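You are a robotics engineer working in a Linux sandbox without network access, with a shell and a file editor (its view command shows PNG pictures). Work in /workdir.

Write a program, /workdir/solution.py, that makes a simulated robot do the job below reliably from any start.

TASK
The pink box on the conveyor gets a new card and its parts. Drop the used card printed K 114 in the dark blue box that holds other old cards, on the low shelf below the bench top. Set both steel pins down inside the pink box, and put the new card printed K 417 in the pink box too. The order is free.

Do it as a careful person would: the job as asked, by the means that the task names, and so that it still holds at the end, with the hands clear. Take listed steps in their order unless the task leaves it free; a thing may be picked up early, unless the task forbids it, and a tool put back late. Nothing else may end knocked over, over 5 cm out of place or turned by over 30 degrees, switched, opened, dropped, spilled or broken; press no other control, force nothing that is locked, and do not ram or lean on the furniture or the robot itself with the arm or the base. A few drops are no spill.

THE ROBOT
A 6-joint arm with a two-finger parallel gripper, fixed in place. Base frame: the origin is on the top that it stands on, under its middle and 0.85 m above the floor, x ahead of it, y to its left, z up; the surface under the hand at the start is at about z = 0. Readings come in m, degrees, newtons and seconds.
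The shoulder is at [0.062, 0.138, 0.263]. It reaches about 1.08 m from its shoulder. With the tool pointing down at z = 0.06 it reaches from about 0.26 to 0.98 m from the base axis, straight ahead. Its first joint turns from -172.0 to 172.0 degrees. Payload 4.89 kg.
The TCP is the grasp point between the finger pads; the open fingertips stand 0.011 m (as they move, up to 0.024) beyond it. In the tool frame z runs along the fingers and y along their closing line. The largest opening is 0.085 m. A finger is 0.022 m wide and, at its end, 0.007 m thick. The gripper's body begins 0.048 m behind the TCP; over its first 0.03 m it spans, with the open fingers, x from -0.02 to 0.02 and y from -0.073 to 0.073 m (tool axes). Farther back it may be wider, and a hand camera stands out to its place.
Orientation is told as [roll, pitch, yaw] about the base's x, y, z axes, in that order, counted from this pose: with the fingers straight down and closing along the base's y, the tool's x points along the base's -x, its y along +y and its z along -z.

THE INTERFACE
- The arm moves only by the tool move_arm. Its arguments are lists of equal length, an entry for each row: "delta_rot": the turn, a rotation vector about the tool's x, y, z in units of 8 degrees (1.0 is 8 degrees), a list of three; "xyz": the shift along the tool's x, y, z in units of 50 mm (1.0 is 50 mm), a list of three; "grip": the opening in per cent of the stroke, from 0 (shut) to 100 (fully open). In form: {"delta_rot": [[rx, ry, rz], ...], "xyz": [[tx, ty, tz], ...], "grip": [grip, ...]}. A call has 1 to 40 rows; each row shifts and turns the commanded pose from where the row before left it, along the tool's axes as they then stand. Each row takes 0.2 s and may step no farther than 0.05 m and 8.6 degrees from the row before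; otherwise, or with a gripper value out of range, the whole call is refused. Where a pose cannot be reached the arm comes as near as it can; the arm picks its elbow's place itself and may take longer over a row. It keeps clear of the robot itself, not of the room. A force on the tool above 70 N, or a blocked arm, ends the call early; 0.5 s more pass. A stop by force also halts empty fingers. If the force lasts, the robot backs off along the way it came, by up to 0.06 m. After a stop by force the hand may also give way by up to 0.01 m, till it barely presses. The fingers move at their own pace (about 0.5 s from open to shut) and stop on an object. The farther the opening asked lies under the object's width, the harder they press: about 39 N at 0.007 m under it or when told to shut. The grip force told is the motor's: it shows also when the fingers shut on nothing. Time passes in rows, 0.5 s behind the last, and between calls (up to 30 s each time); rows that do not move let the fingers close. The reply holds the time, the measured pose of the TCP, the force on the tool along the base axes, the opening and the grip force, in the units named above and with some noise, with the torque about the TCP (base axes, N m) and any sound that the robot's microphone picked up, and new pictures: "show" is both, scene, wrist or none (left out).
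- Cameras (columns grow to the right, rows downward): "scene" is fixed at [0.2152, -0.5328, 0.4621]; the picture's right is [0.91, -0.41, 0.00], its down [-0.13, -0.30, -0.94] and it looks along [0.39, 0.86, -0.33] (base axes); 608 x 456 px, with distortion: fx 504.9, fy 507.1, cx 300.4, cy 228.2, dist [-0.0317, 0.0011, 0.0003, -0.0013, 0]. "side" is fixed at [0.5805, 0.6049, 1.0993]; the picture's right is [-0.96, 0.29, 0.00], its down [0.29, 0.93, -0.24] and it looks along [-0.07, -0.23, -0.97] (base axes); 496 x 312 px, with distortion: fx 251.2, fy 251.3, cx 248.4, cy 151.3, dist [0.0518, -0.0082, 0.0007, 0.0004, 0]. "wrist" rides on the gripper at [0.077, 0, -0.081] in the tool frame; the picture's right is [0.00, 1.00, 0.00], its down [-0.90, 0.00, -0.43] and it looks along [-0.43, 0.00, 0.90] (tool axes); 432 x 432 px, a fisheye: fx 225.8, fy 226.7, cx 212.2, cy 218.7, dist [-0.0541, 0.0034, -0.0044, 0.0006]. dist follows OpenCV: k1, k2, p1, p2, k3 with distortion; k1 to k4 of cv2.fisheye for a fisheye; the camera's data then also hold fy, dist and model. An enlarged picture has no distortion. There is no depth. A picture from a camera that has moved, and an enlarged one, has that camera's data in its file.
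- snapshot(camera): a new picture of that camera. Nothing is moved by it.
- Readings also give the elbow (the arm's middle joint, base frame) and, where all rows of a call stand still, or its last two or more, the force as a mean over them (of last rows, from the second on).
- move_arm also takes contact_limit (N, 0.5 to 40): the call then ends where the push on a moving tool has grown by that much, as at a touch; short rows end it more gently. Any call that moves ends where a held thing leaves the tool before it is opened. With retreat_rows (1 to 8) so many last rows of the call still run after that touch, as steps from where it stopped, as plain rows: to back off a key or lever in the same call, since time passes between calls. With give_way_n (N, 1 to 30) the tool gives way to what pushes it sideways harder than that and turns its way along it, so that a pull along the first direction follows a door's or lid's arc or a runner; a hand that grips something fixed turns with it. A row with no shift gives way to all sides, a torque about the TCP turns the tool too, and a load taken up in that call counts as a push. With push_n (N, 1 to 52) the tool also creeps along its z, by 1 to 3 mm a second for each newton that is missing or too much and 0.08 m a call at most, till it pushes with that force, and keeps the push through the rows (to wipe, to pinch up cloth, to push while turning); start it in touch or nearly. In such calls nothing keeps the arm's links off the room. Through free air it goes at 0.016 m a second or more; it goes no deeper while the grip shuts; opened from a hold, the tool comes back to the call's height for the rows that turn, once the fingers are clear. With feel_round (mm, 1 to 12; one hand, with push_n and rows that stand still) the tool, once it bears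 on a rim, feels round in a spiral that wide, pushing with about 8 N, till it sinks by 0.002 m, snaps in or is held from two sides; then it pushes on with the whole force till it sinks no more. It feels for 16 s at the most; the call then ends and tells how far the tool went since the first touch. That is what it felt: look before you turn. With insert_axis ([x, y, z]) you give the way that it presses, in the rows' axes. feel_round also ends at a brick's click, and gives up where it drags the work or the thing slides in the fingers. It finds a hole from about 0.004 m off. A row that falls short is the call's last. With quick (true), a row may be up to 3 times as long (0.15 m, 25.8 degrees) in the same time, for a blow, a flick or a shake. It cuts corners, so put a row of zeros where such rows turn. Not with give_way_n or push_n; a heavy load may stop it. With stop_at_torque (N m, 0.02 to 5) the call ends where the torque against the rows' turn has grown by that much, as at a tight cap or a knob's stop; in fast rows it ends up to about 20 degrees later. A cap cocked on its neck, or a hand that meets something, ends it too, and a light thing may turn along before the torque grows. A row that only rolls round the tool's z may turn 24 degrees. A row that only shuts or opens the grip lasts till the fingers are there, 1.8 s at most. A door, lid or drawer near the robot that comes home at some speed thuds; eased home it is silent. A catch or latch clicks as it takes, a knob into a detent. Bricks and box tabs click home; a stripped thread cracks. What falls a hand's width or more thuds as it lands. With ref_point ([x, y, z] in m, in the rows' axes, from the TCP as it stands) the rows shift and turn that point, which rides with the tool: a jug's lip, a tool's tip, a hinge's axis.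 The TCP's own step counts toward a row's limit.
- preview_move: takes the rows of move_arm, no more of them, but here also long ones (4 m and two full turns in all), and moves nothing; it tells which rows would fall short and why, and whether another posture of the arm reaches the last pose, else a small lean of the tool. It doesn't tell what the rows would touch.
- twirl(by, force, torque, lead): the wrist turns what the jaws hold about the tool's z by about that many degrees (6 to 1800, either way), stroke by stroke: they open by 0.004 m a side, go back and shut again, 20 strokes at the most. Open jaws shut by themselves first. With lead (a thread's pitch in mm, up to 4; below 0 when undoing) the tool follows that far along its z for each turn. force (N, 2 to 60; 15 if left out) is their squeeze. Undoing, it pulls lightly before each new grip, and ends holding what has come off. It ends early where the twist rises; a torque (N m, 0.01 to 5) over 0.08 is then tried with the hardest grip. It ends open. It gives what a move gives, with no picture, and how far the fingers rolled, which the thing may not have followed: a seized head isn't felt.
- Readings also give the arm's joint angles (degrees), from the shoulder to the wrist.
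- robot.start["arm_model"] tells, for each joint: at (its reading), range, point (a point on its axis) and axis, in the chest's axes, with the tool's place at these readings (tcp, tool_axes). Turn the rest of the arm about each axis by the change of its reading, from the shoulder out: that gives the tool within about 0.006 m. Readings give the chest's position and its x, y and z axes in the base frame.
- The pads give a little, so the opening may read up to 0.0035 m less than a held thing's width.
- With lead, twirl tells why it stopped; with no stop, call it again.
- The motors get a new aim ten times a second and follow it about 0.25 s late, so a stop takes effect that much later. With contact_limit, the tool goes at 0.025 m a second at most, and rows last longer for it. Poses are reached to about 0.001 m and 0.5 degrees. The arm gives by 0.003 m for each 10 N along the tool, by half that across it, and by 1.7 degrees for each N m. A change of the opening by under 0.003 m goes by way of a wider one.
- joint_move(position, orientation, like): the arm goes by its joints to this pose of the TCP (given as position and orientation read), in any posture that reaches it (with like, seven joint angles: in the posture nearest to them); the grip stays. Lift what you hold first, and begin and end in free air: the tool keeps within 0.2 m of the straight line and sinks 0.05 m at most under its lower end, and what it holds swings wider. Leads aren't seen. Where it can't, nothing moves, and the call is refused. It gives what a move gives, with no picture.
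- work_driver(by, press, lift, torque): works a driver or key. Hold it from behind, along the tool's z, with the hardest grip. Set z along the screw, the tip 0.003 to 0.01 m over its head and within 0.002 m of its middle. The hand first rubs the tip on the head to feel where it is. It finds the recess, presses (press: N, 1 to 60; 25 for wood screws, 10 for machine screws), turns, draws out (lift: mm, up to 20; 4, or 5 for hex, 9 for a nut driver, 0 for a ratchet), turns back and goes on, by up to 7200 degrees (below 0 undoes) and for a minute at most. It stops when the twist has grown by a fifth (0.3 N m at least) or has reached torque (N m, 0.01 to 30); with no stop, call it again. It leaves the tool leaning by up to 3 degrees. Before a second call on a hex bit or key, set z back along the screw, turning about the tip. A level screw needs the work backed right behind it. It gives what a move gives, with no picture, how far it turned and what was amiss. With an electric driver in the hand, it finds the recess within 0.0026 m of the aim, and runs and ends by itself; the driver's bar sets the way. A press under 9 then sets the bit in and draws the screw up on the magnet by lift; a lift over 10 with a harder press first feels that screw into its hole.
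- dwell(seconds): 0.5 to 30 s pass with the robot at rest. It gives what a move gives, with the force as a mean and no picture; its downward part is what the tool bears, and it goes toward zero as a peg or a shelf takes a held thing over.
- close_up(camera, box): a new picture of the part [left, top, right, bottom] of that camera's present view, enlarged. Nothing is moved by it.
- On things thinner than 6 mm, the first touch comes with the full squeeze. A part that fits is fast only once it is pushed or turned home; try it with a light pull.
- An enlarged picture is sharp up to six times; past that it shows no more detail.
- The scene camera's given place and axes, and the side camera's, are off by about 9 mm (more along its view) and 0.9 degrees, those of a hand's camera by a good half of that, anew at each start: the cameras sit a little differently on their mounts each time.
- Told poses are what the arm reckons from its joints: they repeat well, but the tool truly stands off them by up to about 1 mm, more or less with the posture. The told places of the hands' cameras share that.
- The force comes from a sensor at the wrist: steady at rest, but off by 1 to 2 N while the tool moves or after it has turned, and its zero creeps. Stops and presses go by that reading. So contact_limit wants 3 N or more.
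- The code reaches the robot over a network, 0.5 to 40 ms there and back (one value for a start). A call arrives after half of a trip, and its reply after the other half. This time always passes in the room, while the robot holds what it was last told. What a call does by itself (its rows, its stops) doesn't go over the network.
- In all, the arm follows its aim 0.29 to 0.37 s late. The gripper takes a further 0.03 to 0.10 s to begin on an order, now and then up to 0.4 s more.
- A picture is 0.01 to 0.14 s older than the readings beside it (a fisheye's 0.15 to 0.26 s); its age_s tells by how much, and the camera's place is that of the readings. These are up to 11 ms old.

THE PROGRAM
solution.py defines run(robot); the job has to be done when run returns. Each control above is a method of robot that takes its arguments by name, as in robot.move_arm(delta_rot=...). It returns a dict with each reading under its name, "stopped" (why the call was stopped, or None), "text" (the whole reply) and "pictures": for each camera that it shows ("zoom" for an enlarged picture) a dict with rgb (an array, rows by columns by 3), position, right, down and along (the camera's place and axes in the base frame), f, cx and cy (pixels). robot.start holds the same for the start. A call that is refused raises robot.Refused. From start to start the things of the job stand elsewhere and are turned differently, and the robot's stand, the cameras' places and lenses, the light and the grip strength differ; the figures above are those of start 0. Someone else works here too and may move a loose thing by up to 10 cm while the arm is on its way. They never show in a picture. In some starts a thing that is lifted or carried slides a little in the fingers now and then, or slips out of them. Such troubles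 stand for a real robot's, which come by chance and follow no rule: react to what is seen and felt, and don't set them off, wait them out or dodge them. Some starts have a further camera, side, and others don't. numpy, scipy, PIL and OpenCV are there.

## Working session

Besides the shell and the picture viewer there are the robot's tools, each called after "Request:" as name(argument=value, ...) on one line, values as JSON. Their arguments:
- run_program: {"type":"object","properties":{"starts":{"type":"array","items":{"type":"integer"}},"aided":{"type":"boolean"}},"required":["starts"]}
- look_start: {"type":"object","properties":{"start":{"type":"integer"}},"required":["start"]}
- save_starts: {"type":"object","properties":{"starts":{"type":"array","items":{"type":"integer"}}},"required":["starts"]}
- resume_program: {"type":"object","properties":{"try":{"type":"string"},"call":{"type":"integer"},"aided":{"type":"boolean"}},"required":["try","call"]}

Start 0 reads:
t: 0.0
position: [0.5674, 0.1282, 0.3583]
orientation: [0.0, 0.1, -0.1]
force: [0.0, 0.0, 0.0]
wrist_torque: [0.0, 0.0, 0.0]
grip_width: 0.0851
grip_force: 0.1
joint angles: [-0.6, 3.2, 0.0, 99.6, 102.7, 90.0, -0.6]
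elbow: [0.0841, 0.0068, 0.687]
chest position: [-0.0001, -0.0001, 0.263]
chest axes: [[1.0, 0.0, 0.0], [0.0, 1.0, 0.0], [0.0, 0.0, 1.0]]
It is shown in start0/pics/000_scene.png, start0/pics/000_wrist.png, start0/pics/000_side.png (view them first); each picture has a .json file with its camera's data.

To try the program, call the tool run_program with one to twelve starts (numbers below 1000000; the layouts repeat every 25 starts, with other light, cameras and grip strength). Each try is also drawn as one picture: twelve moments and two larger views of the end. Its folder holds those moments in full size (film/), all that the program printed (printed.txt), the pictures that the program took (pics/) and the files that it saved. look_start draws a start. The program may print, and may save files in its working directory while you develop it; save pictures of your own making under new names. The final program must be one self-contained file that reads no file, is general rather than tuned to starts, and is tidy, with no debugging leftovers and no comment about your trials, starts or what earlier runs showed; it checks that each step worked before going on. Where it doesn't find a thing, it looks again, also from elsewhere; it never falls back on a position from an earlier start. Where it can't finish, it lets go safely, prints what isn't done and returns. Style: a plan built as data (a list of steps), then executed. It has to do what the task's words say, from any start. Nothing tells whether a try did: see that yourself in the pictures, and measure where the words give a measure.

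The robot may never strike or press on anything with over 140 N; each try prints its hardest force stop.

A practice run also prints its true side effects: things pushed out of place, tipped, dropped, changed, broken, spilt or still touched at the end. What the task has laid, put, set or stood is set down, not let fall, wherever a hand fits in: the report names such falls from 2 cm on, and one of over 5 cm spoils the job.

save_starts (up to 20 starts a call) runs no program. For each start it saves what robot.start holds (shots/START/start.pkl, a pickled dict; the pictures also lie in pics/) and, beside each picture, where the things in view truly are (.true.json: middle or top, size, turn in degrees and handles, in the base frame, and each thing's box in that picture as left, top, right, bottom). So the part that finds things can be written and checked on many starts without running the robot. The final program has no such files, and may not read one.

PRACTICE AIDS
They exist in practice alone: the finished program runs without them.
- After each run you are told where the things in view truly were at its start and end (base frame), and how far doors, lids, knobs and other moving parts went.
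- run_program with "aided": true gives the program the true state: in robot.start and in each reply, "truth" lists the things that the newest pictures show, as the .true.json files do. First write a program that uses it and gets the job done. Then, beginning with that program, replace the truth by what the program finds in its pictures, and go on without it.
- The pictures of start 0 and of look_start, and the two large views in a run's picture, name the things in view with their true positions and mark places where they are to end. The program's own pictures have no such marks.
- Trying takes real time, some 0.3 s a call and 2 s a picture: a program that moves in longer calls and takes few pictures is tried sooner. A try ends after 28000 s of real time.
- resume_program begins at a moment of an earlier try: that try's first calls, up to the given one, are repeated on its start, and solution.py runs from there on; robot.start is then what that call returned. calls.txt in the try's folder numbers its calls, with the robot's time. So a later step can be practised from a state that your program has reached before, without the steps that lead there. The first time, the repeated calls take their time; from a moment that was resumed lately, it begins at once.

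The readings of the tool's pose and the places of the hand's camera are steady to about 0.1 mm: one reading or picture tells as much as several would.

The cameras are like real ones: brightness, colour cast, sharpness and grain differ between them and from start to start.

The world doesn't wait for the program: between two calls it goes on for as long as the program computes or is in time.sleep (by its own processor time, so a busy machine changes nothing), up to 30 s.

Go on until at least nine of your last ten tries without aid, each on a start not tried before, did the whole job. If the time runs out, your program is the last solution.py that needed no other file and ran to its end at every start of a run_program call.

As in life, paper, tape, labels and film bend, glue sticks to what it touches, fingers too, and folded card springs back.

```bash
cd /workdir; ls -laR . | head -50; cat start0/pics/*.json; nproc; free -g
```

```text
.:
total 16
drwxr-xr-x  4 agent agent 4096 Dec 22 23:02 .
drwxr-xr-x 22 root  root  4096 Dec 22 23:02 ..
drwxr-xr-x  2 agent agent 4096 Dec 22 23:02 pics
drwxr-xr-x  3 agent agent 4096 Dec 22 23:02 start0

./pics:
total 8
drwxr-xr-x 2 agent agent 4096 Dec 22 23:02 .
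drwxr-xr-x 4 agent agent 4096 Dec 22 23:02 ..

./start0:
total 12
drwxr-xr-x 3 agent agent 4096 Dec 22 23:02 .
drwxr-xr-x 4 agent agent 4096 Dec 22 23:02 ..
drwxr-xr-x 2 agent agent 4096 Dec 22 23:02 pics

./start0/pics:
total 1044
drwxr-xr-x 2 agent agent   4096 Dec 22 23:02 .
drwxr-xr-x 3 agent agent   4096 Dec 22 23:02 ..
-rw-r--r-- 1 agent agent    276 Jan  1  1970 000_scene.json
-rw-r--r-- 1 agent agent 472891 Jan  1  1970 000_scene.png
-rw-r--r-- 1 agent agent    276 Jan  1  1970 000_side.json
-rw-r--r-- 1 agent agent 297241 Jan  1  1970 000_side.png
-rw-r--r-- 1 agent agent    270 Jan  1  1970 000_wrist.json
-rw-r--r-- 1 agent agent 272852 Jan  1  1970 000_wrist.png
{"position": [0.2152, -0.5328, 0.4621], "right": [0.913, -0.4079, 0.0], "down": [-0.134, -0.2999, -0.9445], "along": [0.3852, 0.8624, -0.3284], "f": 504.9, "cx": 300.4, "cy": 228.2, "fy": 507.1, "dist": [-0.0317, 0.0011, 0.0003, -0.0013, 0], "model": "radial", "age_s": 0.124}{"position": [0.5805, 0.6049, 1.0993], "right": [-0.9559, 0.2936, 0.0], "down": [0.2852, 0.9285, -0.2379], "along": [-0.0698, -0.2274, -0.9713], "f": 251.2, "cx": 248.4, "cy": 151.3, "fy": 251.3, "dist": [0.0518, -0.0082, 0.0007, 0.0004, 0], "model": "radial", "age_s": 0.065}{"position": [0.49, 0.1292, 0.4405], "right": [0.0009, 1.0, -0.0006], "down": [0.9028, -0.0006, 0.4301], "along": [0.4301, -0.0009, -0.9028], "f": 225.8, "cx": 212.2, "cy": 218.7, "fy": 226.7, "dist": [-0.0541, 0.0034, -0.0044, 0.0006], "model": "fisheye", "age_s": 0.2}2
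               total        used        free      shared  buff/cache   available
Mem:               3           0           3           0           0           3
Swap:              0           0           0
```

View /workdir/start0/pics/000_scene.png

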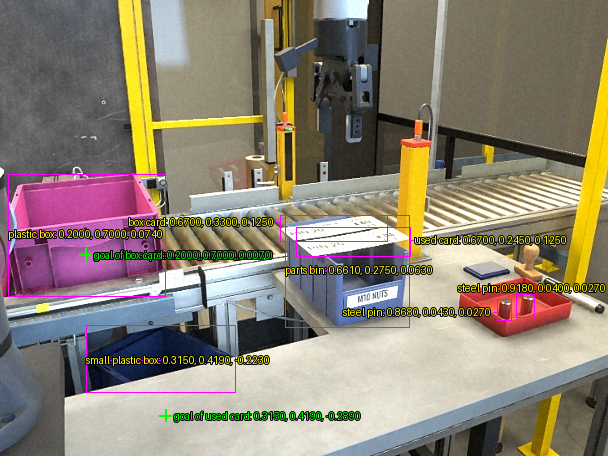

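View /workdir/start0/pics/000_wrist.png

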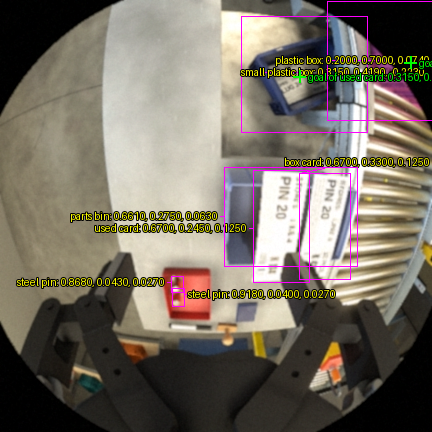

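View /workdir/start0/pics/000_side.png

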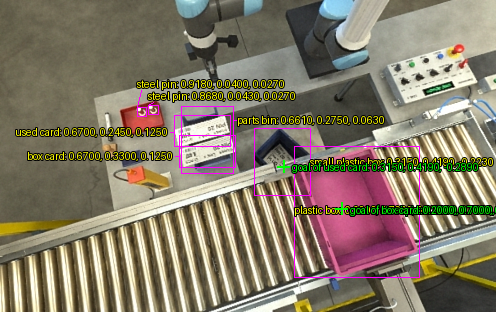

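Request:
save_starts(starts=[0,1,2,3,4,5,6,7,8,9,10,11])

```text
shots/0: start.pkl, pics/000_scene.true.json, pics/000_wrist.true.json, pics/000_side.true.json
shots/1: start.pkl, pics/000_scene.true.json, pics/000_wrist.true.json, pics/000_side.true.json
shots/2: start.pkl, pics/000_scene.true.json, pics/000_wrist.true.json, pics/000_side.true.json
shots/3: start.pkl, pics/000_scene.true.json, pics/000_wrist.true.json, pics/000_side.true.json
shots/4: start.pkl, pics/000_scene.true.json, pics/000_wrist.true.json, pics/000_side.true.json
shots/5: start.pkl, pics/000_scene.true.json, pics/000_wrist.true.json, pics/000_side.true.json
shots/6: start.pkl, pics/000_scene.true.json, pics/000_wrist.true.json, pics/000_side.true.json
shots/7: start.pkl, pics/000_scene.true.json, pics/000_wrist.true.json, pics/000_side.true.json
shots/8: start.pkl, pics/000_scene.true.json, pics/000_wrist.true.json, pics/000_side.true.json
shots/9: start.pkl, pics/000_scene.true.json, pics/000_wrist.true.json, pics/000_side.true.json
shots/10: start.pkl, pics/000_scene.true.json, pics/000_wrist.true.json, pics/000_side.true.json
shots/11: start.pkl, pics/000_scene.true.json, pics/000_wrist.true.json, pics/000_side.true.json
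```

```bash
cd /workdir; ls -R shots/0; cat shots/0/pics/*.true.json; python -c "
import pickle
d=pickle.load(open('shots/0/start.pkl','rb'))
for k,v in d.items():
    if k=='pictures':
        for c,p in v.items(): print(c,{a:(b if a!='rgb' else b.shape) for a,b in p.items()})
    else: print(k,v)
import cv2,scipy,numpy,PIL,sys
print(cv2.__version__,scipy.__version__,numpy.__version__,PIL.__version__,sys.version)
"; pip list 2>/dev/null; fc-list | head -30
```

```text
shots/0:
pics
start.pkl

shots/0/pics:
000_scene.json
000_scene.png
000_scene.true.json
000_side.json
000_side.png
000_side.true.json
000_wrist.json
000_wrist.png
000_wrist.true.json
{"time_s": 0.0, "things": [{"name": "used card", "centre": [0.67, 0.245, 0.125], "size": [0.21, 0.074, 0.0], "yaw": 0.0, "tilt": 0, "foot_top_z": [0.124, 0.127], "box": [296, 227, 410, 256]}, {"name": "small plastic box", "centre": [0.315, 0.419, -0.223], "size": [0.198, 0.297, 0.148], "yaw": -151.0, "tilt": 0, "foot_top_z": [-0.297, -0.149], "handles": [[0.244, 0.547, -0.184], [0.386, 0.291, -0.184]], "box": [86, 325, 235, 392]}, {"name": "steel pin", "centre": [0.868, 0.043, 0.027], "size": [0.03, 0.03, 0.046], "yaw": 47.0, "tilt": 0, "foot_top_z": [0.004, 0.05], "box": [497, 299, 511, 320]}, {"name": "plastic box", "centre": [0.2, 0.7, 0.074], "size": [0.297, 0.396, 0.148], "yaw": 0.0, "tilt": 0, "foot_top_z": [0.0, 0.148], "handles": [[0.2, 0.504, 0.113], [0.2, 0.896, 0.113]], "box": [8, 174, 165, 296]}, {"name": "steel pin", "centre": [0.918, 0.04, 0.027], "size": [0.03, 0.03, 0.046], "yaw": 52.0, "tilt": 0, "foot_top_z": [0.004, 0.05], "box": [516, 294, 534, 317]}, {"name": "box card", "centre": [0.67, 0.33, 0.125], "size": [0.21, 0.074, 0.0], "yaw": 0.0, "tilt": 0, "foot_top_z": [0.124, 0.127], "box": [280, 215, 387,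 241]}, {"name": "parts bin", "centre": [0.661, 0.275, 0.063], "size": [0.15, 0.235, 0.125], "yaw": 0.0, "tilt": 0, "foot_top_z": [0.0, 0.125], "handles": [[0.661, 0.161, 0.065]], "box": [285, 215, 409, 327]}]}{"time_s": 0.0, "things": [{"name": "used card", "centre": [0.67, 0.245, 0.125], "size": [0.21, 0.074, 0.0], "yaw": 0.0, "tilt": 0, "foot_top_z": [0.124, 0.127], "box": [174, 115, 230, 146]}, {"name": "small plastic box", "centre": [0.315, 0.419, -0.223], "size": [0.198, 0.297, 0.148], "yaw": -151.0, "tilt": 0, "foot_top_z": [-0.297, -0.149], "handles": [[0.244, 0.547, -0.184], [0.386, 0.291, -0.184]], "box": [254, 128, 310, 195]}, {"name": "steel pin", "centre": [0.868, 0.043, 0.027], "size": [0.03, 0.03, 0.046], "yaw": 47.0, "tilt": 0, "foot_top_z": [0.004, 0.05], "box": [148, 105, 158, 114]}, {"name": "plastic box", "centre": [0.2, 0.7, 0.074], "size": [0.297, 0.396, 0.148], "yaw": 0.0, "tilt": 0, "foot_top_z": [0.0, 0.148], "handles": [[0.2, 0.504, 0.113], [0.2, 0.896, 0.113]], "box": [294, 146, 419, 277]}, {"name": "steel pin", "centre": [0.918, 0.04, 0.027], "size": [0.03, 0.03, 0.046], "yaw": 52.0, "tilt": 0, "foot_top_z": [0.004, 0.05], "box": [137, 107, 146, 116]}, {"name": "box card", "centre": [0.67, 0.33, 0.125], "size": [0.21, 0.074, 0.0], "yaw": 0.0, "tilt": 0, "foot_top_z": [0.124, 0.127], "box": [179, 135, 235, 167]}, {"name": "parts bin", "centre": [0.661, 0.275, 0.063], "size": [0.15, 0.235, 0.125], "yaw": 0.0, "tilt": 0, "foot_top_z": [0.0, 0.125], "handles": [[0.661, 0.161, 0.065]], "box": [181, 106, 233, 173]}]}{"time_s": 0.0, "things": [{"name": "used card", "centre": [0.67, 0.245, 0.125], "size": [0.21, 0.074, 0.0], "yaw": 0.0, "tilt": 0, "foot_top_z": [0.124, 0.127], "box": [253, 170, 309, 282]}, {"name": "small plastic box", "centre": [0.315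, 0.419, -0.223], "size": [0.198, 0.297, 0.148], "yaw": -151.0, "tilt": 0, "foot_top_z": [-0.297, -0.149], "handles": [[0.244, 0.547, -0.184], [0.386, 0.291, -0.184]], "box": [241, 16, 367, 132]}, {"name": "steel pin", "centre": [0.868, 0.043, 0.027], "size": [0.03, 0.03, 0.046], "yaw": 47.0, "tilt": 0, "foot_top_z": [0.004, 0.05], "box": [171, 276, 183, 292]}, {"name": "plastic box", "centre": [0.2, 0.7, 0.074], "size": [0.297, 0.396, 0.148], "yaw": 0.0, "tilt": 0, "foot_top_z": [0.0, 0.148], "handles": [[0.2, 0.504, 0.113], [0.2, 0.896, 0.113]], "box": [327, 1, 435, 120]}, {"name": "steel pin", "centre": [0.918, 0.04, 0.027], "size": [0.03, 0.03, 0.046], "yaw": 52.0, "tilt": 0, "foot_top_z": [0.004, 0.05], "box": [172, 288, 184, 306]}, {"name": "box card", "centre": [0.67, 0.33, 0.125], "size": [0.21, 0.074, 0.0], "yaw": 0.0, "tilt": 0, "foot_top_z": [0.124, 0.127], "box": [299, 173, 350, 279]}, {"name": "parts bin", "centre": [0.661, 0.275, 0.063], "size": [0.15, 0.235, 0.125], "yaw": 0.0, "tilt": 0, "foot_top_z": [0.0, 0.125], "handles": [[0.661, 0.161, 0.065]], "box": [224, 167, 357, 266]}]}stopped None
text t: 0.0
position: [0.5674, 0.1282, 0.3583]
orientation: [0.0, 0.1, -0.1]
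force: [0.0, 0.0, 0.0]
wrist_torque: [0.0, 0.0, 0.0]
grip_width: 0.0851
grip_force: 0.1
joint angles: [-0.6, 3.2, 0.0, 99.6, 102.7, 90.0, -0.6]
elbow: [0.0841, 0.0068, 0.687]
chest position: [-0.0001, -0.0001, 0.263]
chest axes: [[1.0, 0.0, 0.0], [0.0, 1.0, 0.0], [0.0, 0.0, 1.0]]
t 0.0
position [0.5674, 0.1282, 0.3583]
orientation [0.0, 0.1, -0.1]
force [0.0, 0.0, 0.0]
wrist_torque [0.0, 0.0, 0.0]
grip_width 0.0851
grip_force 0.1
joint angles [-0.6, 3.2, 0.0, 99.6, 102.7, 90.0, -0.6]
elbow [0.0841, 0.0068, 0.687]
chest position [-0.0001, -0.0001, 0.263]
chest axes [[1.0, 0.0, 0.0], [0.0, 1.0, 0.0], [0.0, 0.0, 1.0]]
scene {'position': array([ 0.2152, -0.5328,  0.4621]), 'right': array([ 0.913 , -0.4079,  0.    ]), 'down': array([-0.134 , -0.2999, -0.9445]), 'along': array([ 0.3852,  0.8624, -0.3284]), 'f': 504.9, 'cx': 300.4, 'cy': 228.2, 'fy': 507.1, 'dist': array([-0.0317,  0.0011,  0.0003, -0.0013,  0.    ]), 'model': 'radial', 'age_s': 0.124, 'rgb': (456, 608, 3)}
wrist {'position': array([0.49  , 0.1292, 0.4405]), 'right': array([ 9.e-04,  1.e+00, -6.e-04]), 'down': array([ 9.028e-01, -6.000e-04,  4.301e-01]), 'along': array([ 4.301e-01, -9.000e-04, -9.028e-01]), 'f': 225.8, 'cx': 212.2, 'cy': 218.7, 'fy': 226.7, 'dist': array([-0.0541,  0.0034, -0.0044,  0.0006]), 'model': 'fisheye', 'age_s': 0.2, 'rgb': (432, 432, 3)}
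side {'position': array([0.5805, 0.6049, 1.0993]), 'right': array([-0.9559,  0.2936,  0.    ]), 'down': array([ 0.2852,  0.9285, -0.2379]), 'along': array([-0.0698, -0.2274, -0.9713]), 'f': 251.2, 'cx': 248.4, 'cy': 151.3, 'fy': 251.3, 'dist': array([ 0.0518, -0.0082,  0.0007,  0.0004,  0.    ]), 'model': 'radial', 'age_s': 0.065, 'rgb': (312, 496, 3)}
arm_model {'at': [-0.64, 3.23, 0.0, 99.57, 102.74, 90.04, -0.57], 'range': [[-170.0, 170.0], [-95.0, 112.0], [0.0, 0.0], [2.0, 164.0], [-66.0, 273.0], [-170.0, 170.0], [-175.0, 175.0]], 'point': [[0.06, 0.0, 0.0], [0.0615, 0.138, 0.0], [0.0615, 0.138, 0.0], [0.084, 0.0067, 0.4244], [0.4663, 0.0025, 0.3375], [0.4677, 0.1295, 0.3375], [0.5676, 0.1283, 0.2375]], 'axis': [[0.0, 0.0, 1.0], [0.0111, 0.9999, 0.0], [0.0, 0.0, 0.0], [0.0111, 0.9999, 0.0], [-0.0111, -0.9999, 0.0], [-0.9999, 0.0111, 0.001], [-0.001, -0.0008, -1.0]], 'slides': [False, False, False, False, False, False, False], 'tcp': [0.5674, 0.1282, 0.0954], 'tool_axes': [[-1.0, 0.0011, 0.001], [0.0011, 1.0, -0.0008], [-0.001, -0.0008, -1.0]]}
4.12.0 1.16.1 2.3.5 12.3.0 3.13.15 (main, Aug  5 2026, 12:25:43) [GCC 15.3.0]bash: fc-list: command not found
```

Request:
save_starts(starts=[12,13,14,15,16,17,18,19,20,21,22,23,24])

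```text
shots/12: start.pkl, pics/000_scene.true.json, pics/000_wrist.true.json, pics/000_side.true.json
shots/13: start.pkl, pics/000_scene.true.json, pics/000_wrist.true.json, pics/000_side.true.json
shots/14: start.pkl, pics/000_scene.true.json, pics/000_wrist.true.json, pics/000_side.true.json
shots/15: start.pkl, pics/000_scene.true.json, pics/000_wrist.true.json, pics/000_side.true.json
shots/16: start.pkl, pics/000_scene.true.json, pics/000_wrist.true.json, pics/000_side.true.json
shots/17: start.pkl, pics/000_scene.true.json, pics/000_wrist.true.json, pics/000_side.true.json
shots/18: start.pkl, pics/000_scene.true.json, pics/000_wrist.true.json, pics/000_side.true.json
shots/19: start.pkl, pics/000_scene.true.json, pics/000_wrist.true.json, pics/000_side.true.json
shots/20: start.pkl, pics/000_scene.true.json, pics/000_wrist.true.json, pics/000_side.true.json
shots/21: start.pkl, pics/000_scene.true.json, pics/000_wrist.true.json, pics/000_side.true.json
shots/22: start.pkl, pics/000_scene.true.json, pics/000_wrist.true.json, pics/000_side.true.json
shots/23: start.pkl, pics/000_scene.true.json, pics/000_wrist.true.json, pics/000_side.true.json
shots/24: start.pkl, pics/000_scene.true.json, pics/000_wrist.true.json, pics/000_side.true.json
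```

```bash
cd /workdir; mkdir -p dev; cat > dev/summ.py <<'E'
import json,glob,pickle
for s in range(25):
    th={}
    for f in glob.glob(f'shots/{s}/pics/*.true.json'):
        for t in json.load(open(f))['things']:
            th[(t['name'],tuple(t['centre']))]=t
    d=pickle.load(open(f'shots/{s}/start.pkl','rb'))
    print(s,d['position'],d['orientation'],list(d['pictures']),d['pictures']['scene']['position'],d['chest position'], [p['rgb'].shape[:2] for p in d['pictures'].values()])
    for k in sorted(th):
        t=th[k]; print('    ',t['name'],t['centre'],t['size'],t['yaw'],t['tilt'],t['foot_top_z'])
E
python dev/summ.py
```

```text
0 [0.5674, 0.1282, 0.3583] [0.0, 0.1, -0.1] ['scene', 'wrist', 'side'] [ 0.2152 -0.5328  0.4621] [-0.0001, -0.0001, 0.263] [(456, 608), (432, 432), (312, 496)]
     box card [0.67, 0.33, 0.125] [0.21, 0.074, 0.0] 0.0 0 [0.124, 0.127]
     parts bin [0.661, 0.275, 0.063] [0.15, 0.235, 0.125] 0.0 0 [0.0, 0.125]
     plastic box [0.2, 0.7, 0.074] [0.297, 0.396, 0.148] 0.0 0 [0.0, 0.148]
     small plastic box [0.315, 0.419, -0.223] [0.198, 0.297, 0.148] -151.0 0 [-0.297, -0.149]
     steel pin [0.868, 0.043, 0.027] [0.03, 0.03, 0.046] 47.0 0 [0.004, 0.05]
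     steel pin [0.918, 0.04, 0.027] [0.03, 0.03, 0.046] 52.0 0 [0.004, 0.05]
     used card [0.67, 0.245, 0.125] [0.21, 0.074, 0.0] 0.0 0 [0.124, 0.127]
1 [0.5377, 0.2608, 0.4166] [0.1, 0.0, 0.1] ['scene', 'wrist', 'side'] [-0.1567 -0.7162  0.318 ] [0.0, -0.0001, 0.2631] [(456, 608), (432, 432), (312, 496)]
     box card [0.707, -0.24, 0.125] [0.21, 0.074, 0.0] -45.0 0 [0.124, 0.127]
     plastic box [0.636, 0.354, 0.074] [0.297, 0.396, 0.148] -45.0 0 [0.0, 0.148]
     small plastic box [0.513, 0.073, -0.223] [0.198, 0.297, 0.148] 126.0 0 [-0.297, -0.149]
     steel pin [0.632, -0.595, 0.027] [0.03, 0.03, 0.046] 2.0 0 [0.004, 0.05]
     steel pin [0.665, -0.633, 0.027] [0.03, 0.03, 0.046] 7.0 0 [0.004, 0.05]
     used card [0.647, -0.301, 0.125] [0.21, 0.074, 0.0] -45.0 0 [0.124, 0.127]
2 [0.5282, 0.1994, 0.4288] [0.0, 0.0, 0.0] ['scene', 'wrist', 'side'] [ 0.3949 -0.9572  0.3843] [-0.0001, -0.0001, 0.2629] [(456, 608), (432, 432), (312, 496)]
     box card [0.707, -0.24, 0.125] [0.21, 0.074, 0.0] -45.0 0 [0.124, 0.127]
     plastic box [0.636, 0.354, 0.074] [0.297, 0.396, 0.148] -45.0 0 [0.0, 0.148]Traceback (most recent call last):
  File "/workdir/dev/summ.py", line 10, in <module>
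    t=th[k]; print('    ',t['name'],t['centre'],t['size'],t['yaw'],t['tilt'],t['foot_top_z'])
                                                ~^^^^^^^^
KeyError: 'size'
```

```bash
cd /workdir; sed -i "s/t\['size'\],t\['yaw'\],t\['tilt'\],t\['foot_top_z'\]/{a:b for a,b in t.items() if a not in ('name','centre','box','handles','size','foot_top_z')}/" dev/summ.py; python dev/summ.py
```

```text
0 [0.5674, 0.1282, 0.3583] [0.0, 0.1, -0.1] ['scene', 'wrist', 'side'] [ 0.2152 -0.5328  0.4621] [-0.0001, -0.0001, 0.263] [(456, 608), (432, 432), (312, 496)]
     box card [0.67, 0.33, 0.125] {'yaw': 0.0, 'tilt': 0}
     parts bin [0.661, 0.275, 0.063] {'yaw': 0.0, 'tilt': 0}
     plastic box [0.2, 0.7, 0.074] {'yaw': 0.0, 'tilt': 0}
     small plastic box [0.315, 0.419, -0.223] {'yaw': -151.0, 'tilt': 0}
     steel pin [0.868, 0.043, 0.027] {'yaw': 47.0, 'tilt': 0}
     steel pin [0.918, 0.04, 0.027] {'yaw': 52.0, 'tilt': 0}
     used card [0.67, 0.245, 0.125] {'yaw': 0.0, 'tilt': 0}
1 [0.5377, 0.2608, 0.4166] [0.1, 0.0, 0.1] ['scene', 'wrist', 'side'] [-0.1567 -0.7162  0.318 ] [0.0, -0.0001, 0.2631] [(456, 608), (432, 432), (312, 496)]
     box card [0.707, -0.24, 0.125] {'yaw': -45.0, 'tilt': 0}
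     plastic box [0.636, 0.354, 0.074] {'yaw': -45.0, 'tilt': 0}
     small plastic box [0.513, 0.073, -0.223] {'yaw': 126.0, 'tilt': 0}
     steel pin [0.632, -0.595, 0.027] {'yaw': 2.0, 'tilt': 0}
     steel pin [0.665, -0.633, 0.027] {'yaw': 7.0, 'tilt': 0}
     used card [0.647, -0.301, 0.125] {'yaw': -45.0, 'tilt': 0}
2 [0.5282, 0.1994, 0.4288] [0.0, 0.0, 0.0] ['scene', 'wrist', 'side'] [ 0.3949 -0.9572  0.3843] [-0.0001, -0.0001, 0.2629] [(456, 608), (432, 432), (312, 496)]
     box card [0.707, -0.24, 0.125] {'yaw': -45.0, 'tilt': 0}
     plastic box [0.636, 0.354, 0.074] {'yaw': -45.0, 'tilt': 0}
     right card clip [0.677, 0.189, 0.06] {'moves': 'turns', 'axis': [0.71, 0.71, 0.0], 'pivot': [0.678, 0.187, 0.019], 'now': -0.0, 'shut_open': [0.0, 12.0]}
     small plastic box [0.499, 0.099, -0.223] {'yaw': -14.0, 'tilt': 0}
     steel pin [0.693, -0.534, 0.027] {'yaw': 2.0, 'tilt': 0}
     steel pin [0.726, -0.572, 0.027] {'yaw': 7.0, 'tilt': 0}
     used card [0.647, -0.301, 0.125] {'yaw': -45.0, 'tilt': 0}
3 [0.4793, -0.3147, 0.4261] [0.0, 0.0, 0.0] ['scene', 'wrist', 'side'] [ 0.2758 -0.9178  0.4904] [0.0, 0.0, 0.2631] [(456, 608), (432, 432), (312, 496)]
     box card [0.707, -0.24, 0.125] {'yaw': -45.0, 'tilt': 0}
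     parts bin [0.662, -0.273, 0.063] {'yaw': -45.0, 'tilt': 0}
     plastic box [0.636, 0.354, 0.074] {'yaw': -45.0, 'tilt': 0}
     small plastic box [0.512, 0.047, -0.223] {'yaw': -179.0, 'tilt': 0}
     steel pin [0.659, -0.568, 0.027] {'yaw': 2.0, 'tilt': 0}
     steel pin [0.692, -0.606, 0.027] {'yaw': 7.0, 'tilt': 0}
     used card [0.647, -0.301, 0.125] {'yaw': -45.0, 'tilt': 0}
4 [0.0119, -0.5613, 0.362] [0.0, -0.1, 0.1] ['scene', 'wrist', 'side'] [-0.3076 -0.9799  0.4502] [0.0, 0.0001, 0.2629] [(456, 608), (432, 432), (312, 496)]
     box card [0.33, -0.57, 0.125] {'yaw': -90.0, 'tilt': 0}
     parts bin [0.275, -0.561, 0.063] {'yaw': -90.0, 'tilt': 0}
     parts tray [0.115, -0.82, 0.018] {'yaw': -90.0, 'tilt': 0}
     plastic box [0.7, -0.1, 0.074] {'yaw': -90.0, 'tilt': 0}
     small plastic box [0.364, -0.152, -0.223] {'yaw': -171.0, 'tilt': 0}
     steel pin [0.086, -0.818, 0.027] {'yaw': -38.0, 'tilt': 0}
     steel pin [0.089, -0.768, 0.027] {'yaw': -43.0, 'tilt': 0}
     used card [0.245, -0.57, 0.125] {'yaw': -90.0, 'tilt': 0}
5 [0.4331, 0.1595, 0.4042] [0.0, 0.0, -0.1] ['scene', 'wrist', 'side'] [ 0.8971 -0.4045  0.3385] [-0.0, 0.0, 0.2628] [(456, 608), (432, 432), (312, 496)]
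     box card [0.67, 0.33, 0.125] {'yaw': 0.0, 'tilt': 0}
     parts bin [0.661, 0.275, 0.063] {'yaw': 0.0, 'tilt': 0}
     plastic box [0.2, 0.7, 0.074] {'yaw': 0.0, 'tilt': 0}
     small plastic box [0.334, 0.418, -0.223] {'yaw': 23.0, 'tilt': 0}
     steel pin [0.868, 0.163, 0.027] {'yaw': 47.0, 'tilt': 0}
     steel pin [0.918, 0.16, 0.027] {'yaw': 52.0, 'tilt': 0}
     used card [0.67, 0.245, 0.125] {'yaw': 0.0, 'tilt': 0}
6 [0.4055, -0.2857, 0.3711] [0.0, 0.0, 0.0] ['scene', 'wrist', 'side'] [-1.2481 -0.9176  0.3977] [0.0002, -0.0001, 0.2631] [(456, 608), (432, 432), (312, 496)]
     box card [0.28, -0.52, 0.125] {'yaw': -90.0, 'tilt': 0}
     parts bin [0.225, -0.511, 0.063] {'yaw': -90.0, 'tilt': 0}
     plastic box [0.65, -0.05, 0.074] {'yaw': -90.0, 'tilt': 0}
     right card clip [0.562, -0.195, 0.06] {'moves': 'turns', 'axis': [1.0, 0.0, 0.0], 'pivot': [0.562, -0.198, 0.019], 'now': -0.0, 'shut_open': [0.0, 12.0]}
     small plastic box [0.387, -0.079, -0.223] {'yaw': -141.0, 'tilt': 0}
     steel pin [0.119, -0.768, 0.027] {'yaw': -38.0, 'tilt': 0}
     steel pin [0.122, -0.718, 0.027] {'yaw': -43.0, 'tilt': 0}
     used card [0.195, -0.52, 0.125] {'yaw': -90.0, 'tilt': 0}
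7 [0.3491, 0.272, 0.4653] [0.0, -0.1, -0.1] ['scene', 'wrist', 'side'] [-0.4018  1.2239  0.6632] [-0.0, 0.0001, 0.2629] [(456, 608), (432, 432), (312, 496)]
     box card [0.389, 0.007, 0.125] {'yaw': -45.0, 'tilt': 0}
     plastic box [0.318, 0.601, 0.074] {'yaw': -45.0, 'tilt': 0}
     right card clip [0.359, 0.436, 0.06] {'moves': 'turns', 'axis': [0.71, 0.71, 0.0], 'pivot': [0.36, 0.435, 0.019], 'now': -0.0, 'shut_open': [0.0, 12.0]}
     small plastic box [0.151, 0.349, -0.223] {'yaw': -54.0, 'tilt': 0}
     steel pin [0.365, -0.297, 0.027] {'yaw': 2.0, 'tilt': 0}
     steel pin [0.398, -0.335, 0.027] {'yaw': 7.0, 'tilt': 0}
     used card [0.329, -0.053, 0.125] {'yaw': -45.0, 'tilt': 0}
8 [0.3484, -0.339, 0.4224] [0.1, 0.1, 0.0] ['scene', 'wrist', 'side'] [ 0.5756 -0.9337  0.464 ] [-0.0, 0.0001, 0.2629] [(456, 608), (432, 432), (312, 496)]
     box card [0.707, -0.24, 0.125] {'yaw': -45.0, 'tilt': 0}
     plastic box [0.636, 0.354, 0.074] {'yaw': -45.0, 'tilt': 0}
     small plastic box [0.498, 0.106, -0.223] {'yaw': 47.0, 'tilt': 0}
     steel pin [0.78, -0.49, 0.027] {'yaw': 2.0, 'tilt': 0}
     steel pin [0.813, -0.528, 0.027] {'yaw': 7.0, 'tilt': 0}
     used card [0.647, -0.3, 0.125] {'yaw': -45.0, 'tilt': 0}
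9 [0.0286, -0.5224, 0.4546] [0.2, 0.0, -0.1] ['scene', 'wrist', 'side'] [-0.5662 -0.5519  0.4719] [0.0, 0.0, 0.2631] [(456, 608), (432, 432), (312, 496)]
     box card [0.28, -0.62, 0.125] {'yaw': -90.0, 'tilt': 0}
     plastic box [0.65, -0.15, 0.074] {'yaw': -90.0, 'tilt': 0}
     small plastic box [0.383, -0.237, -0.223] {'yaw': -55.0, 'tilt': 0}
     steel pin [0.081, -0.868, 0.027] {'yaw': -38.0, 'tilt': 0}
     steel pin [0.084, -0.818, 0.027] {'yaw': -43.0, 'tilt': 0}
     used card [0.195, -0.62, 0.125] {'yaw': -90.0, 'tilt': 0}
10 [0.2696, -0.377, 0.3898] [0.0, 0.0, 0.0] ['scene', 'wrist', 'side'] [-0.213  -1.6206  0.4108] [-0.0001, 0.0001, 0.2631] [(456, 608), (432, 432), (312, 496)]
     box card [0.707, -0.24, 0.125] {'yaw': -45.0, 'tilt': 0}
     plastic box [0.636, 0.354, 0.074] {'yaw': -45.0, 'tilt': 0}
     small plastic box [0.443, 0.071, -0.223] {'yaw': 67.0, 'tilt': 0}
     steel pin [0.623, -0.604, 0.027] {'yaw': 2.0, 'tilt': 0}
     steel pin [0.656, -0.642, 0.027] {'yaw': 7.0, 'tilt': 0}
     used card [0.647, -0.301, 0.125] {'yaw': -45.0, 'tilt': 0}
11 [0.5449, 0.1842, 0.4479] [0.0, 0.0, 0.0] ['scene', 'wrist', 'side'] [ 1.1643 -0.2434  0.3904] [-0.0002, 0.0001, 0.2629] [(456, 608), (432, 432), (312, 496)]
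     box card [0.67, 0.33, 0.125] {'yaw': 0.0, 'tilt': 0}
     parts bin [0.661, 0.275, 0.063] {'yaw': 0.0, 'tilt': 0}
     plastic box [0.2, 0.7, 0.074] {'yaw': 0.0, 'tilt': 0}
     small plastic box [0.219, 0.331, -0.223] {'yaw': -102.0, 'tilt': 0}
     steel pin [0.868, 0.136, 0.027] {'yaw': 47.0, 'tilt': 0}
     steel pin [0.918, 0.133, 0.027] {'yaw': 52.0, 'tilt': 0}
     used card [0.67, 0.245, 0.125] {'yaw': 0.0, 'tilt': 0}
12 [0.4824, 0.1945, 0.4303] [0.0, 0.0, 0.0] ['scene', 'wrist', 'side'] [ 0.4823 -0.6016  0.3392] [0.0001, -0.0, 0.2631] [(456, 608), (432, 432), (312, 496)]
     box card [0.67, 0.33, 0.125] {'yaw': 0.0, 'tilt': 0}
     parts bin [0.661, 0.275, 0.063] {'yaw': 0.0, 'tilt': 0}
     plastic box [0.2, 0.7, 0.074] {'yaw': 0.0, 'tilt': 0}
     small plastic box [0.338, 0.359, -0.223] {'yaw': 4.0, 'tilt': 0}
     steel pin [0.868, 0.04, 0.027] {'yaw': 47.0, 'tilt': 0}
     steel pin [0.918, 0.037, 0.027] {'yaw': 52.0, 'tilt': 0}
     used card [0.67, 0.245, 0.125] {'yaw': 0.0, 'tilt': 0}
13 [0.2759, 0.3627, 0.3979] [0.0, 0.0, 0.1] ['scene', 'wrist', 'side'] [ 0.973  -1.7326  0.6663] [0.0002, 0.0, 0.2632] [(456, 608), (432, 432), (312, 496)]
     box card [0.67, 0.33, 0.125] {'yaw': 0.0, 'tilt': 0}
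     plastic box [0.2, 0.7, 0.074] {'yaw': 0.0, 'tilt': 0}
     right card clip [0.345, 0.612, 0.06] {'moves': 'turns', 'axis': [0.0, 1.0, 0.0], 'pivot': [0.348, 0.612, 0.019], 'now': -0.0, 'shut_open': [0.0, 12.0]}
     small plastic box [0.251, 0.326, -0.223] {'yaw': 89.0, 'tilt': 0}
     steel pin [0.868, 0.063, 0.027] {'yaw': 47.0, 'tilt': 0}
     steel pin [0.918, 0.06, 0.027] {'yaw': 52.0, 'tilt': 0}
     used card [0.67, 0.245, 0.125] {'yaw': 0.0, 'tilt': 0}
14 [0.4323, 0.3254, 0.4288] [0.0, 0.1, 0.0] ['scene', 'wrist', 'side'] [ 1.0068 -1.1944  0.3637] [-0.0002, 0.0, 0.2631] [(456, 608), (432, 432), (312, 496)]
     box card [0.67, 0.33, 0.125] {'yaw': 0.0, 'tilt': 0}
     plastic box [0.2, 0.7, 0.074] {'yaw': 0.0, 'tilt': 0}
     small plastic box [0.235, 0.421, -0.223] {'yaw': -51.0, 'tilt': 0}
     steel pin [0.868, 0.151, 0.027] {'yaw': 47.0, 'tilt': 0}
     steel pin [0.918, 0.148, 0.027] {'yaw': 52.0, 'tilt': 0}
     used card [0.67, 0.245, 0.125] {'yaw': 0.0, 'tilt': 0}
15 [0.1136, 0.4907, 0.3668] [-0.1, 0.0, 0.0] ['scene', 'wrist', 'side'] [ 1.1252 -0.2703  0.4674] [0.0, -0.0, 0.263] [(456, 608), (432, 432), (312, 496)]
     box card [0.67, 0.33, 0.125] {'yaw': 0.0, 'tilt': 0}
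     left card clip [0.055, 0.788, 0.06] {'moves': 'turns', 'axis': [0.0, -1.0, 0.0], 'pivot': [0.052, 0.788, 0.019], 'now': -0.0, 'shut_open': [0.0, 12.0]}
     plastic box [0.2, 0.7, 0.074] {'yaw': 0.0, 'tilt': 0}
     right card clip [0.345, 0.612, 0.06] {'moves': 'turns', 'axis': [0.0, 1.0, 0.0], 'pivot': [0.348, 0.612, 0.019], 'now': -0.0, 'shut_open': [0.0, 12.0]}
     small plastic box [0.293, 0.381, -0.223] {'yaw': 103.0, 'tilt': 0}
     steel pin [0.868, 0.074, 0.027] {'yaw': 47.0, 'tilt': 0}
     steel pin [0.918, 0.071, 0.027] {'yaw': 52.0, 'tilt': 0}
     used card [0.67, 0.245, 0.125] {'yaw': 0.0, 'tilt': 0}
16 [0.5375, -0.2476, 0.4102] [-0.1, 0.0, 0.1] ['scene', 'wrist', 'side'] [-0.1274 -1.6468  0.3865] [0.0001, 0.0, 0.263] [(456, 608), (432, 432), (312, 496)]
     box card [0.707, -0.24, 0.125] {'yaw': -45.0, 'tilt': 0}
     parts bin [0.662, -0.273, 0.063] {'yaw': -45.0, 'tilt': 0}
     plastic box [0.636, 0.354, 0.074] {'yaw': -45.0, 'tilt': 0}
     small plastic box [0.508, 0.064, -0.223] {'yaw': -19.0, 'tilt': 0}
     steel pin [0.637, -0.59, 0.027] {'yaw': 2.0, 'tilt': 0}
     steel pin [0.671, -0.628, 0.027] {'yaw': 7.0, 'tilt': 0}
     used card [0.647, -0.3, 0.125] {'yaw': -45.0, 'tilt': 0}
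17 [0.6137, 0.0267, 0.4172] [0.0, 0.0, 0.0] ['scene', 'wrist', 'side'] [0.4734 1.1392 0.586 ] [-0.0, -0.0, 0.2632] [(456, 608), (432, 432), (312, 496)]
     box card [0.33, -0.32, 0.125] {'yaw': -90.0, 'tilt': 0}
     plastic box [0.7, 0.15, 0.074] {'yaw': -90.0, 'tilt': 0}
     small plastic box [0.392, 0.127, -0.223] {'yaw': -4.0, 'tilt': 0}
     steel pin [0.109, -0.568, 0.027] {'yaw': -38.0, 'tilt': 0}
     steel pin [0.112, -0.518, 0.027] {'yaw': -43.0, 'tilt': 0}
     used card [0.245, -0.32, 0.125] {'yaw': -90.0, 'tilt': 0}
18 [0.4313, -0.2635, 0.3995] [0.0, 0.0, 0.0] ['scene', 'wrist', 'side'] [-0.3428 -0.7041  0.4712] [0.0002, 0.0, 0.2629] [(456, 608), (432, 432), (312, 496)]
     box card [0.33, -0.47, 0.125] {'yaw': -90.0, 'tilt': 0}
     parts bin [0.275, -0.461, 0.063] {'yaw': -90.0, 'tilt': 0}
     plastic box [0.7, 0.0, 0.074] {'yaw': -90.0, 'tilt': 0}
     right card clip [0.612, -0.145, 0.06] {'moves': 'turns', 'axis': [1.0, 0.0, 0.0], 'pivot': [0.612, -0.148, 0.019], 'now': -0.0, 'shut_open': [0.0, 12.0]}
     small plastic box [0.338, -0.099, -0.223] {'yaw': 178.0, 'tilt': 0}
     steel pin [0.173, -0.718, 0.027] {'yaw': -38.0, 'tilt': 0}
     steel pin [0.176, -0.668, 0.027] {'yaw': -43.0, 'tilt': 0}
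     used card [0.245, -0.47, 0.125] {'yaw': -90.0, 'tilt': 0}
19 [0.3772, 0.2519, 0.4343] [0.0, 0.0, 0.1] ['scene', 'wrist', 'side'] [ 0.3337 -1.3241  0.3595] [0.0001, -0.0, 0.263] [(456, 608), (432, 432), (312, 496)]
     box card [0.67, 0.33, 0.125] {'yaw': 0.0, 'tilt': 0}
     plastic box [0.2, 0.7, 0.074] {'yaw': 0.0, 'tilt': 0}
     small plastic box [0.196, 0.396, -0.223] {'yaw': -50.0, 'tilt': 0}
     steel pin [0.868, 0.124, 0.027] {'yaw': 47.0, 'tilt': 0}
     steel pin [0.918, 0.121, 0.027] {'yaw': 52.0, 'tilt': 0}
     used card [0.67, 0.245, 0.125] {'yaw': 0.0, 'tilt': 0}
20 [0.4873, 0.2457, 0.3966] [0.0, 0.0, 0.0] ['scene', 'wrist', 'side'] [ 0.1734 -0.9205  0.4937] [0.0, -0.0, 0.2631] [(456, 608), (432, 432), (312, 496)]
     box card [0.707, -0.24, 0.125] {'yaw': -45.0, 'tilt': 0}
     plastic box [0.636, 0.354, 0.074] {'yaw': -45.0, 'tilt': 0}
     right card clip [0.677, 0.189, 0.06] {'moves': 'turns', 'axis': [0.71, 0.71, 0.0], 'pivot': [0.678, 0.187, 0.019], 'now': -0.0, 'shut_open': [0.0, 12.0]}
     small plastic box [0.465, 0.049, -0.223] {'yaw': -107.0, 'tilt': 0}
     steel pin [0.62, -0.608, 0.027] {'yaw': 2.0, 'tilt': 0}
     steel pin [0.653, -0.646, 0.027] {'yaw': 7.0, 'tilt': 0}
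     used card [0.647, -0.301, 0.125] {'yaw': -45.0, 'tilt': 0}
21 [0.5402, -0.1722, 0.3914] [0.0, 0.0, 0.0] ['scene', 'wrist', 'side'] [-0.2604 -0.8766  0.4793] [0.0001, -0.0, 0.2629] [(456, 608), (432, 432), (312, 496)]
     box card [0.33, -0.42, 0.125] {'yaw': -90.0, 'tilt': 0}
     conveyor roller [0.705, -0.201, -0.025] {'moves': 'turns', 'axis': [1.0, 0.0, 0.0], 'pivot': [0.7, -0.201, -0.025], 'now': 0.0, 'shut_open': [0.0, 360.0]}
     conveyor roller [0.705, -0.145, -0.025] {'moves': 'turns', 'axis': [1.0, 0.0, 0.0], 'pivot': [0.7, -0.145, -0.025], 'now': 0.0, 'shut_open': [0.0, 360.0]}
     plastic box [0.7, 0.05, 0.074] {'yaw': -90.0, 'tilt': 0}
     right card clip [0.612, -0.095, 0.06] {'moves': 'turns', 'axis': [1.0, 0.0, 0.0], 'pivot': [0.612, -0.098, 0.019], 'now': -0.0, 'shut_open': [0.0, 12.0]}
     small plastic box [0.358, 0.051, -0.223] {'yaw': 17.0, 'tilt': 0}
     steel pin [0.119, -0.668, 0.027] {'yaw': -38.0, 'tilt': 0}
     steel pin [0.122, -0.618, 0.027] {'yaw': -43.0, 'tilt': 0}
     used card [0.245, -0.42, 0.125] {'yaw': -90.0, 'tilt': 0}
22 [0.3995, 0.2199, 0.4347] [0.0, 0.0, 0.0] ['scene', 'wrist', 'side'] [ 0.186  -1.1989  0.586 ] [0.0, -0.0001, 0.2631] [(456, 608), (432, 432), (312, 496)]
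     box card [0.707, -0.24, 0.125] {'yaw': -45.0, 'tilt': 0}
     plastic box [0.636, 0.354, 0.074] {'yaw': -45.0, 'tilt': 0}
     small plastic box [0.411, 0.084, -0.223] {'yaw': 44.0, 'tilt': 0}
     steel pin [0.699, -0.528, 0.027] {'yaw': 2.0, 'tilt': 0}
     steel pin [0.733, -0.566, 0.027] {'yaw': 7.0, 'tilt': 0}
     used card [0.647, -0.301, 0.125] {'yaw': -45.0, 'tilt': 0}
23 [0.4065, -0.1878, 0.4238] [-0.1, 0.1, 0.0] ['scene', 'wrist', 'side'] [ 0.4333 -0.8092  0.4795] [-0.0001, 0.0001, 0.263] [(456, 608), (432, 432), (312, 496)]
     box card [0.424, -0.028, 0.125] {'yaw': -45.0, 'tilt': 0}
     parts bin [0.379, -0.061, 0.063] {'yaw': -45.0, 'tilt': 0}
     plastic box [0.353, 0.566, 0.074] {'yaw': -45.0, 'tilt': 0}
     small plastic box [0.097, 0.317, -0.223] {'yaw': -117.0, 'tilt': 0}
     steel pin [0.386, -0.347, 0.027] {'yaw': 2.0, 'tilt': 0}
     steel pin [0.419, -0.385, 0.027] {'yaw': 7.0, 'tilt': 0}
     used card [0.364, -0.088, 0.125] {'yaw': -45.0, 'tilt': 0}
24 [0.491, 0.0252, 0.3888] [0.0, 0.0, 0.0] ['scene', 'wrist', 'side'] [-1.2128 -0.7432  0.3846] [-0.0, -0.0002, 0.2631] [(456, 608), (432, 432), (312, 496)]
     box card [0.33, -0.47, 0.125] {'yaw': -90.0, 'tilt': 0}
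     plastic box [0.7, 0.0, 0.074] {'yaw': -90.0, 'tilt': 0}
     right card clip [0.612, -0.145, 0.06] {'moves': 'turns', 'axis': [1.0, 0.0, 0.0], 'pivot': [0.612, -0.148, 0.019], 'now': -0.0, 'shut_open': [0.0, 12.0]}
     small plastic box [0.376, -0.025, -0.223] {'yaw': -92.0, 'tilt': 0}
     steel pin [0.143, -0.718, 0.027] {'yaw': -38.0, 'tilt': 0}
     steel pin [0.146, -0.668, 0.027] {'yaw': -43.0, 'tilt': 0}
     used card [0.245, -0.47, 0.125] {'yaw': -90.0, 'tilt': 0}
```

```bash
cd /workdir; cat > dev/mont.py <<'E'
import pickle,sys,cv2,numpy as np
def mont(ims,cols,out,labels=None):
    h=max(i.shape[0] for i in ims);w=max(i.shape[1] for i in ims)
    rows=(len(ims)+cols-1)//cols
    M=np.zeros((rows*h,cols*w,3),np.uint8)
    for k,i in enumerate(ims):
        r,c=divmod(k,cols);M[r*h:r*h+i.shape[0],c*w:c*w+i.shape[1]]=i
        if labels: cv2.putText(M,str(labels[k]),(c*w+4,r*h+18),0,0.6,(255,255,0),2)
    cv2.imwrite(out,M[...,::-1])
if __name__=='__main__':
    D=[pickle.load(open(f'shots/{s}/start.pkl','rb')) for s in range(25)]
    mont([d['pictures']['scene']['rgb'] for d in D[:9]],3,'dev/sc0.png',range(9))
    mont([d['pictures']['scene']['rgb'] for d in D[9:18]],3,'dev/sc1.png',range(9,18))
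    mont([d['pictures']['side']['rgb'] for d in D[:16]],4,'dev/si0.png',range(16))
    mont([d['pictures']['wrist']['rgb'] for d in D[:12]],4,'dev/wr0.png',range(12))
E
python dev/mont.py
```

```text
(no output)
```

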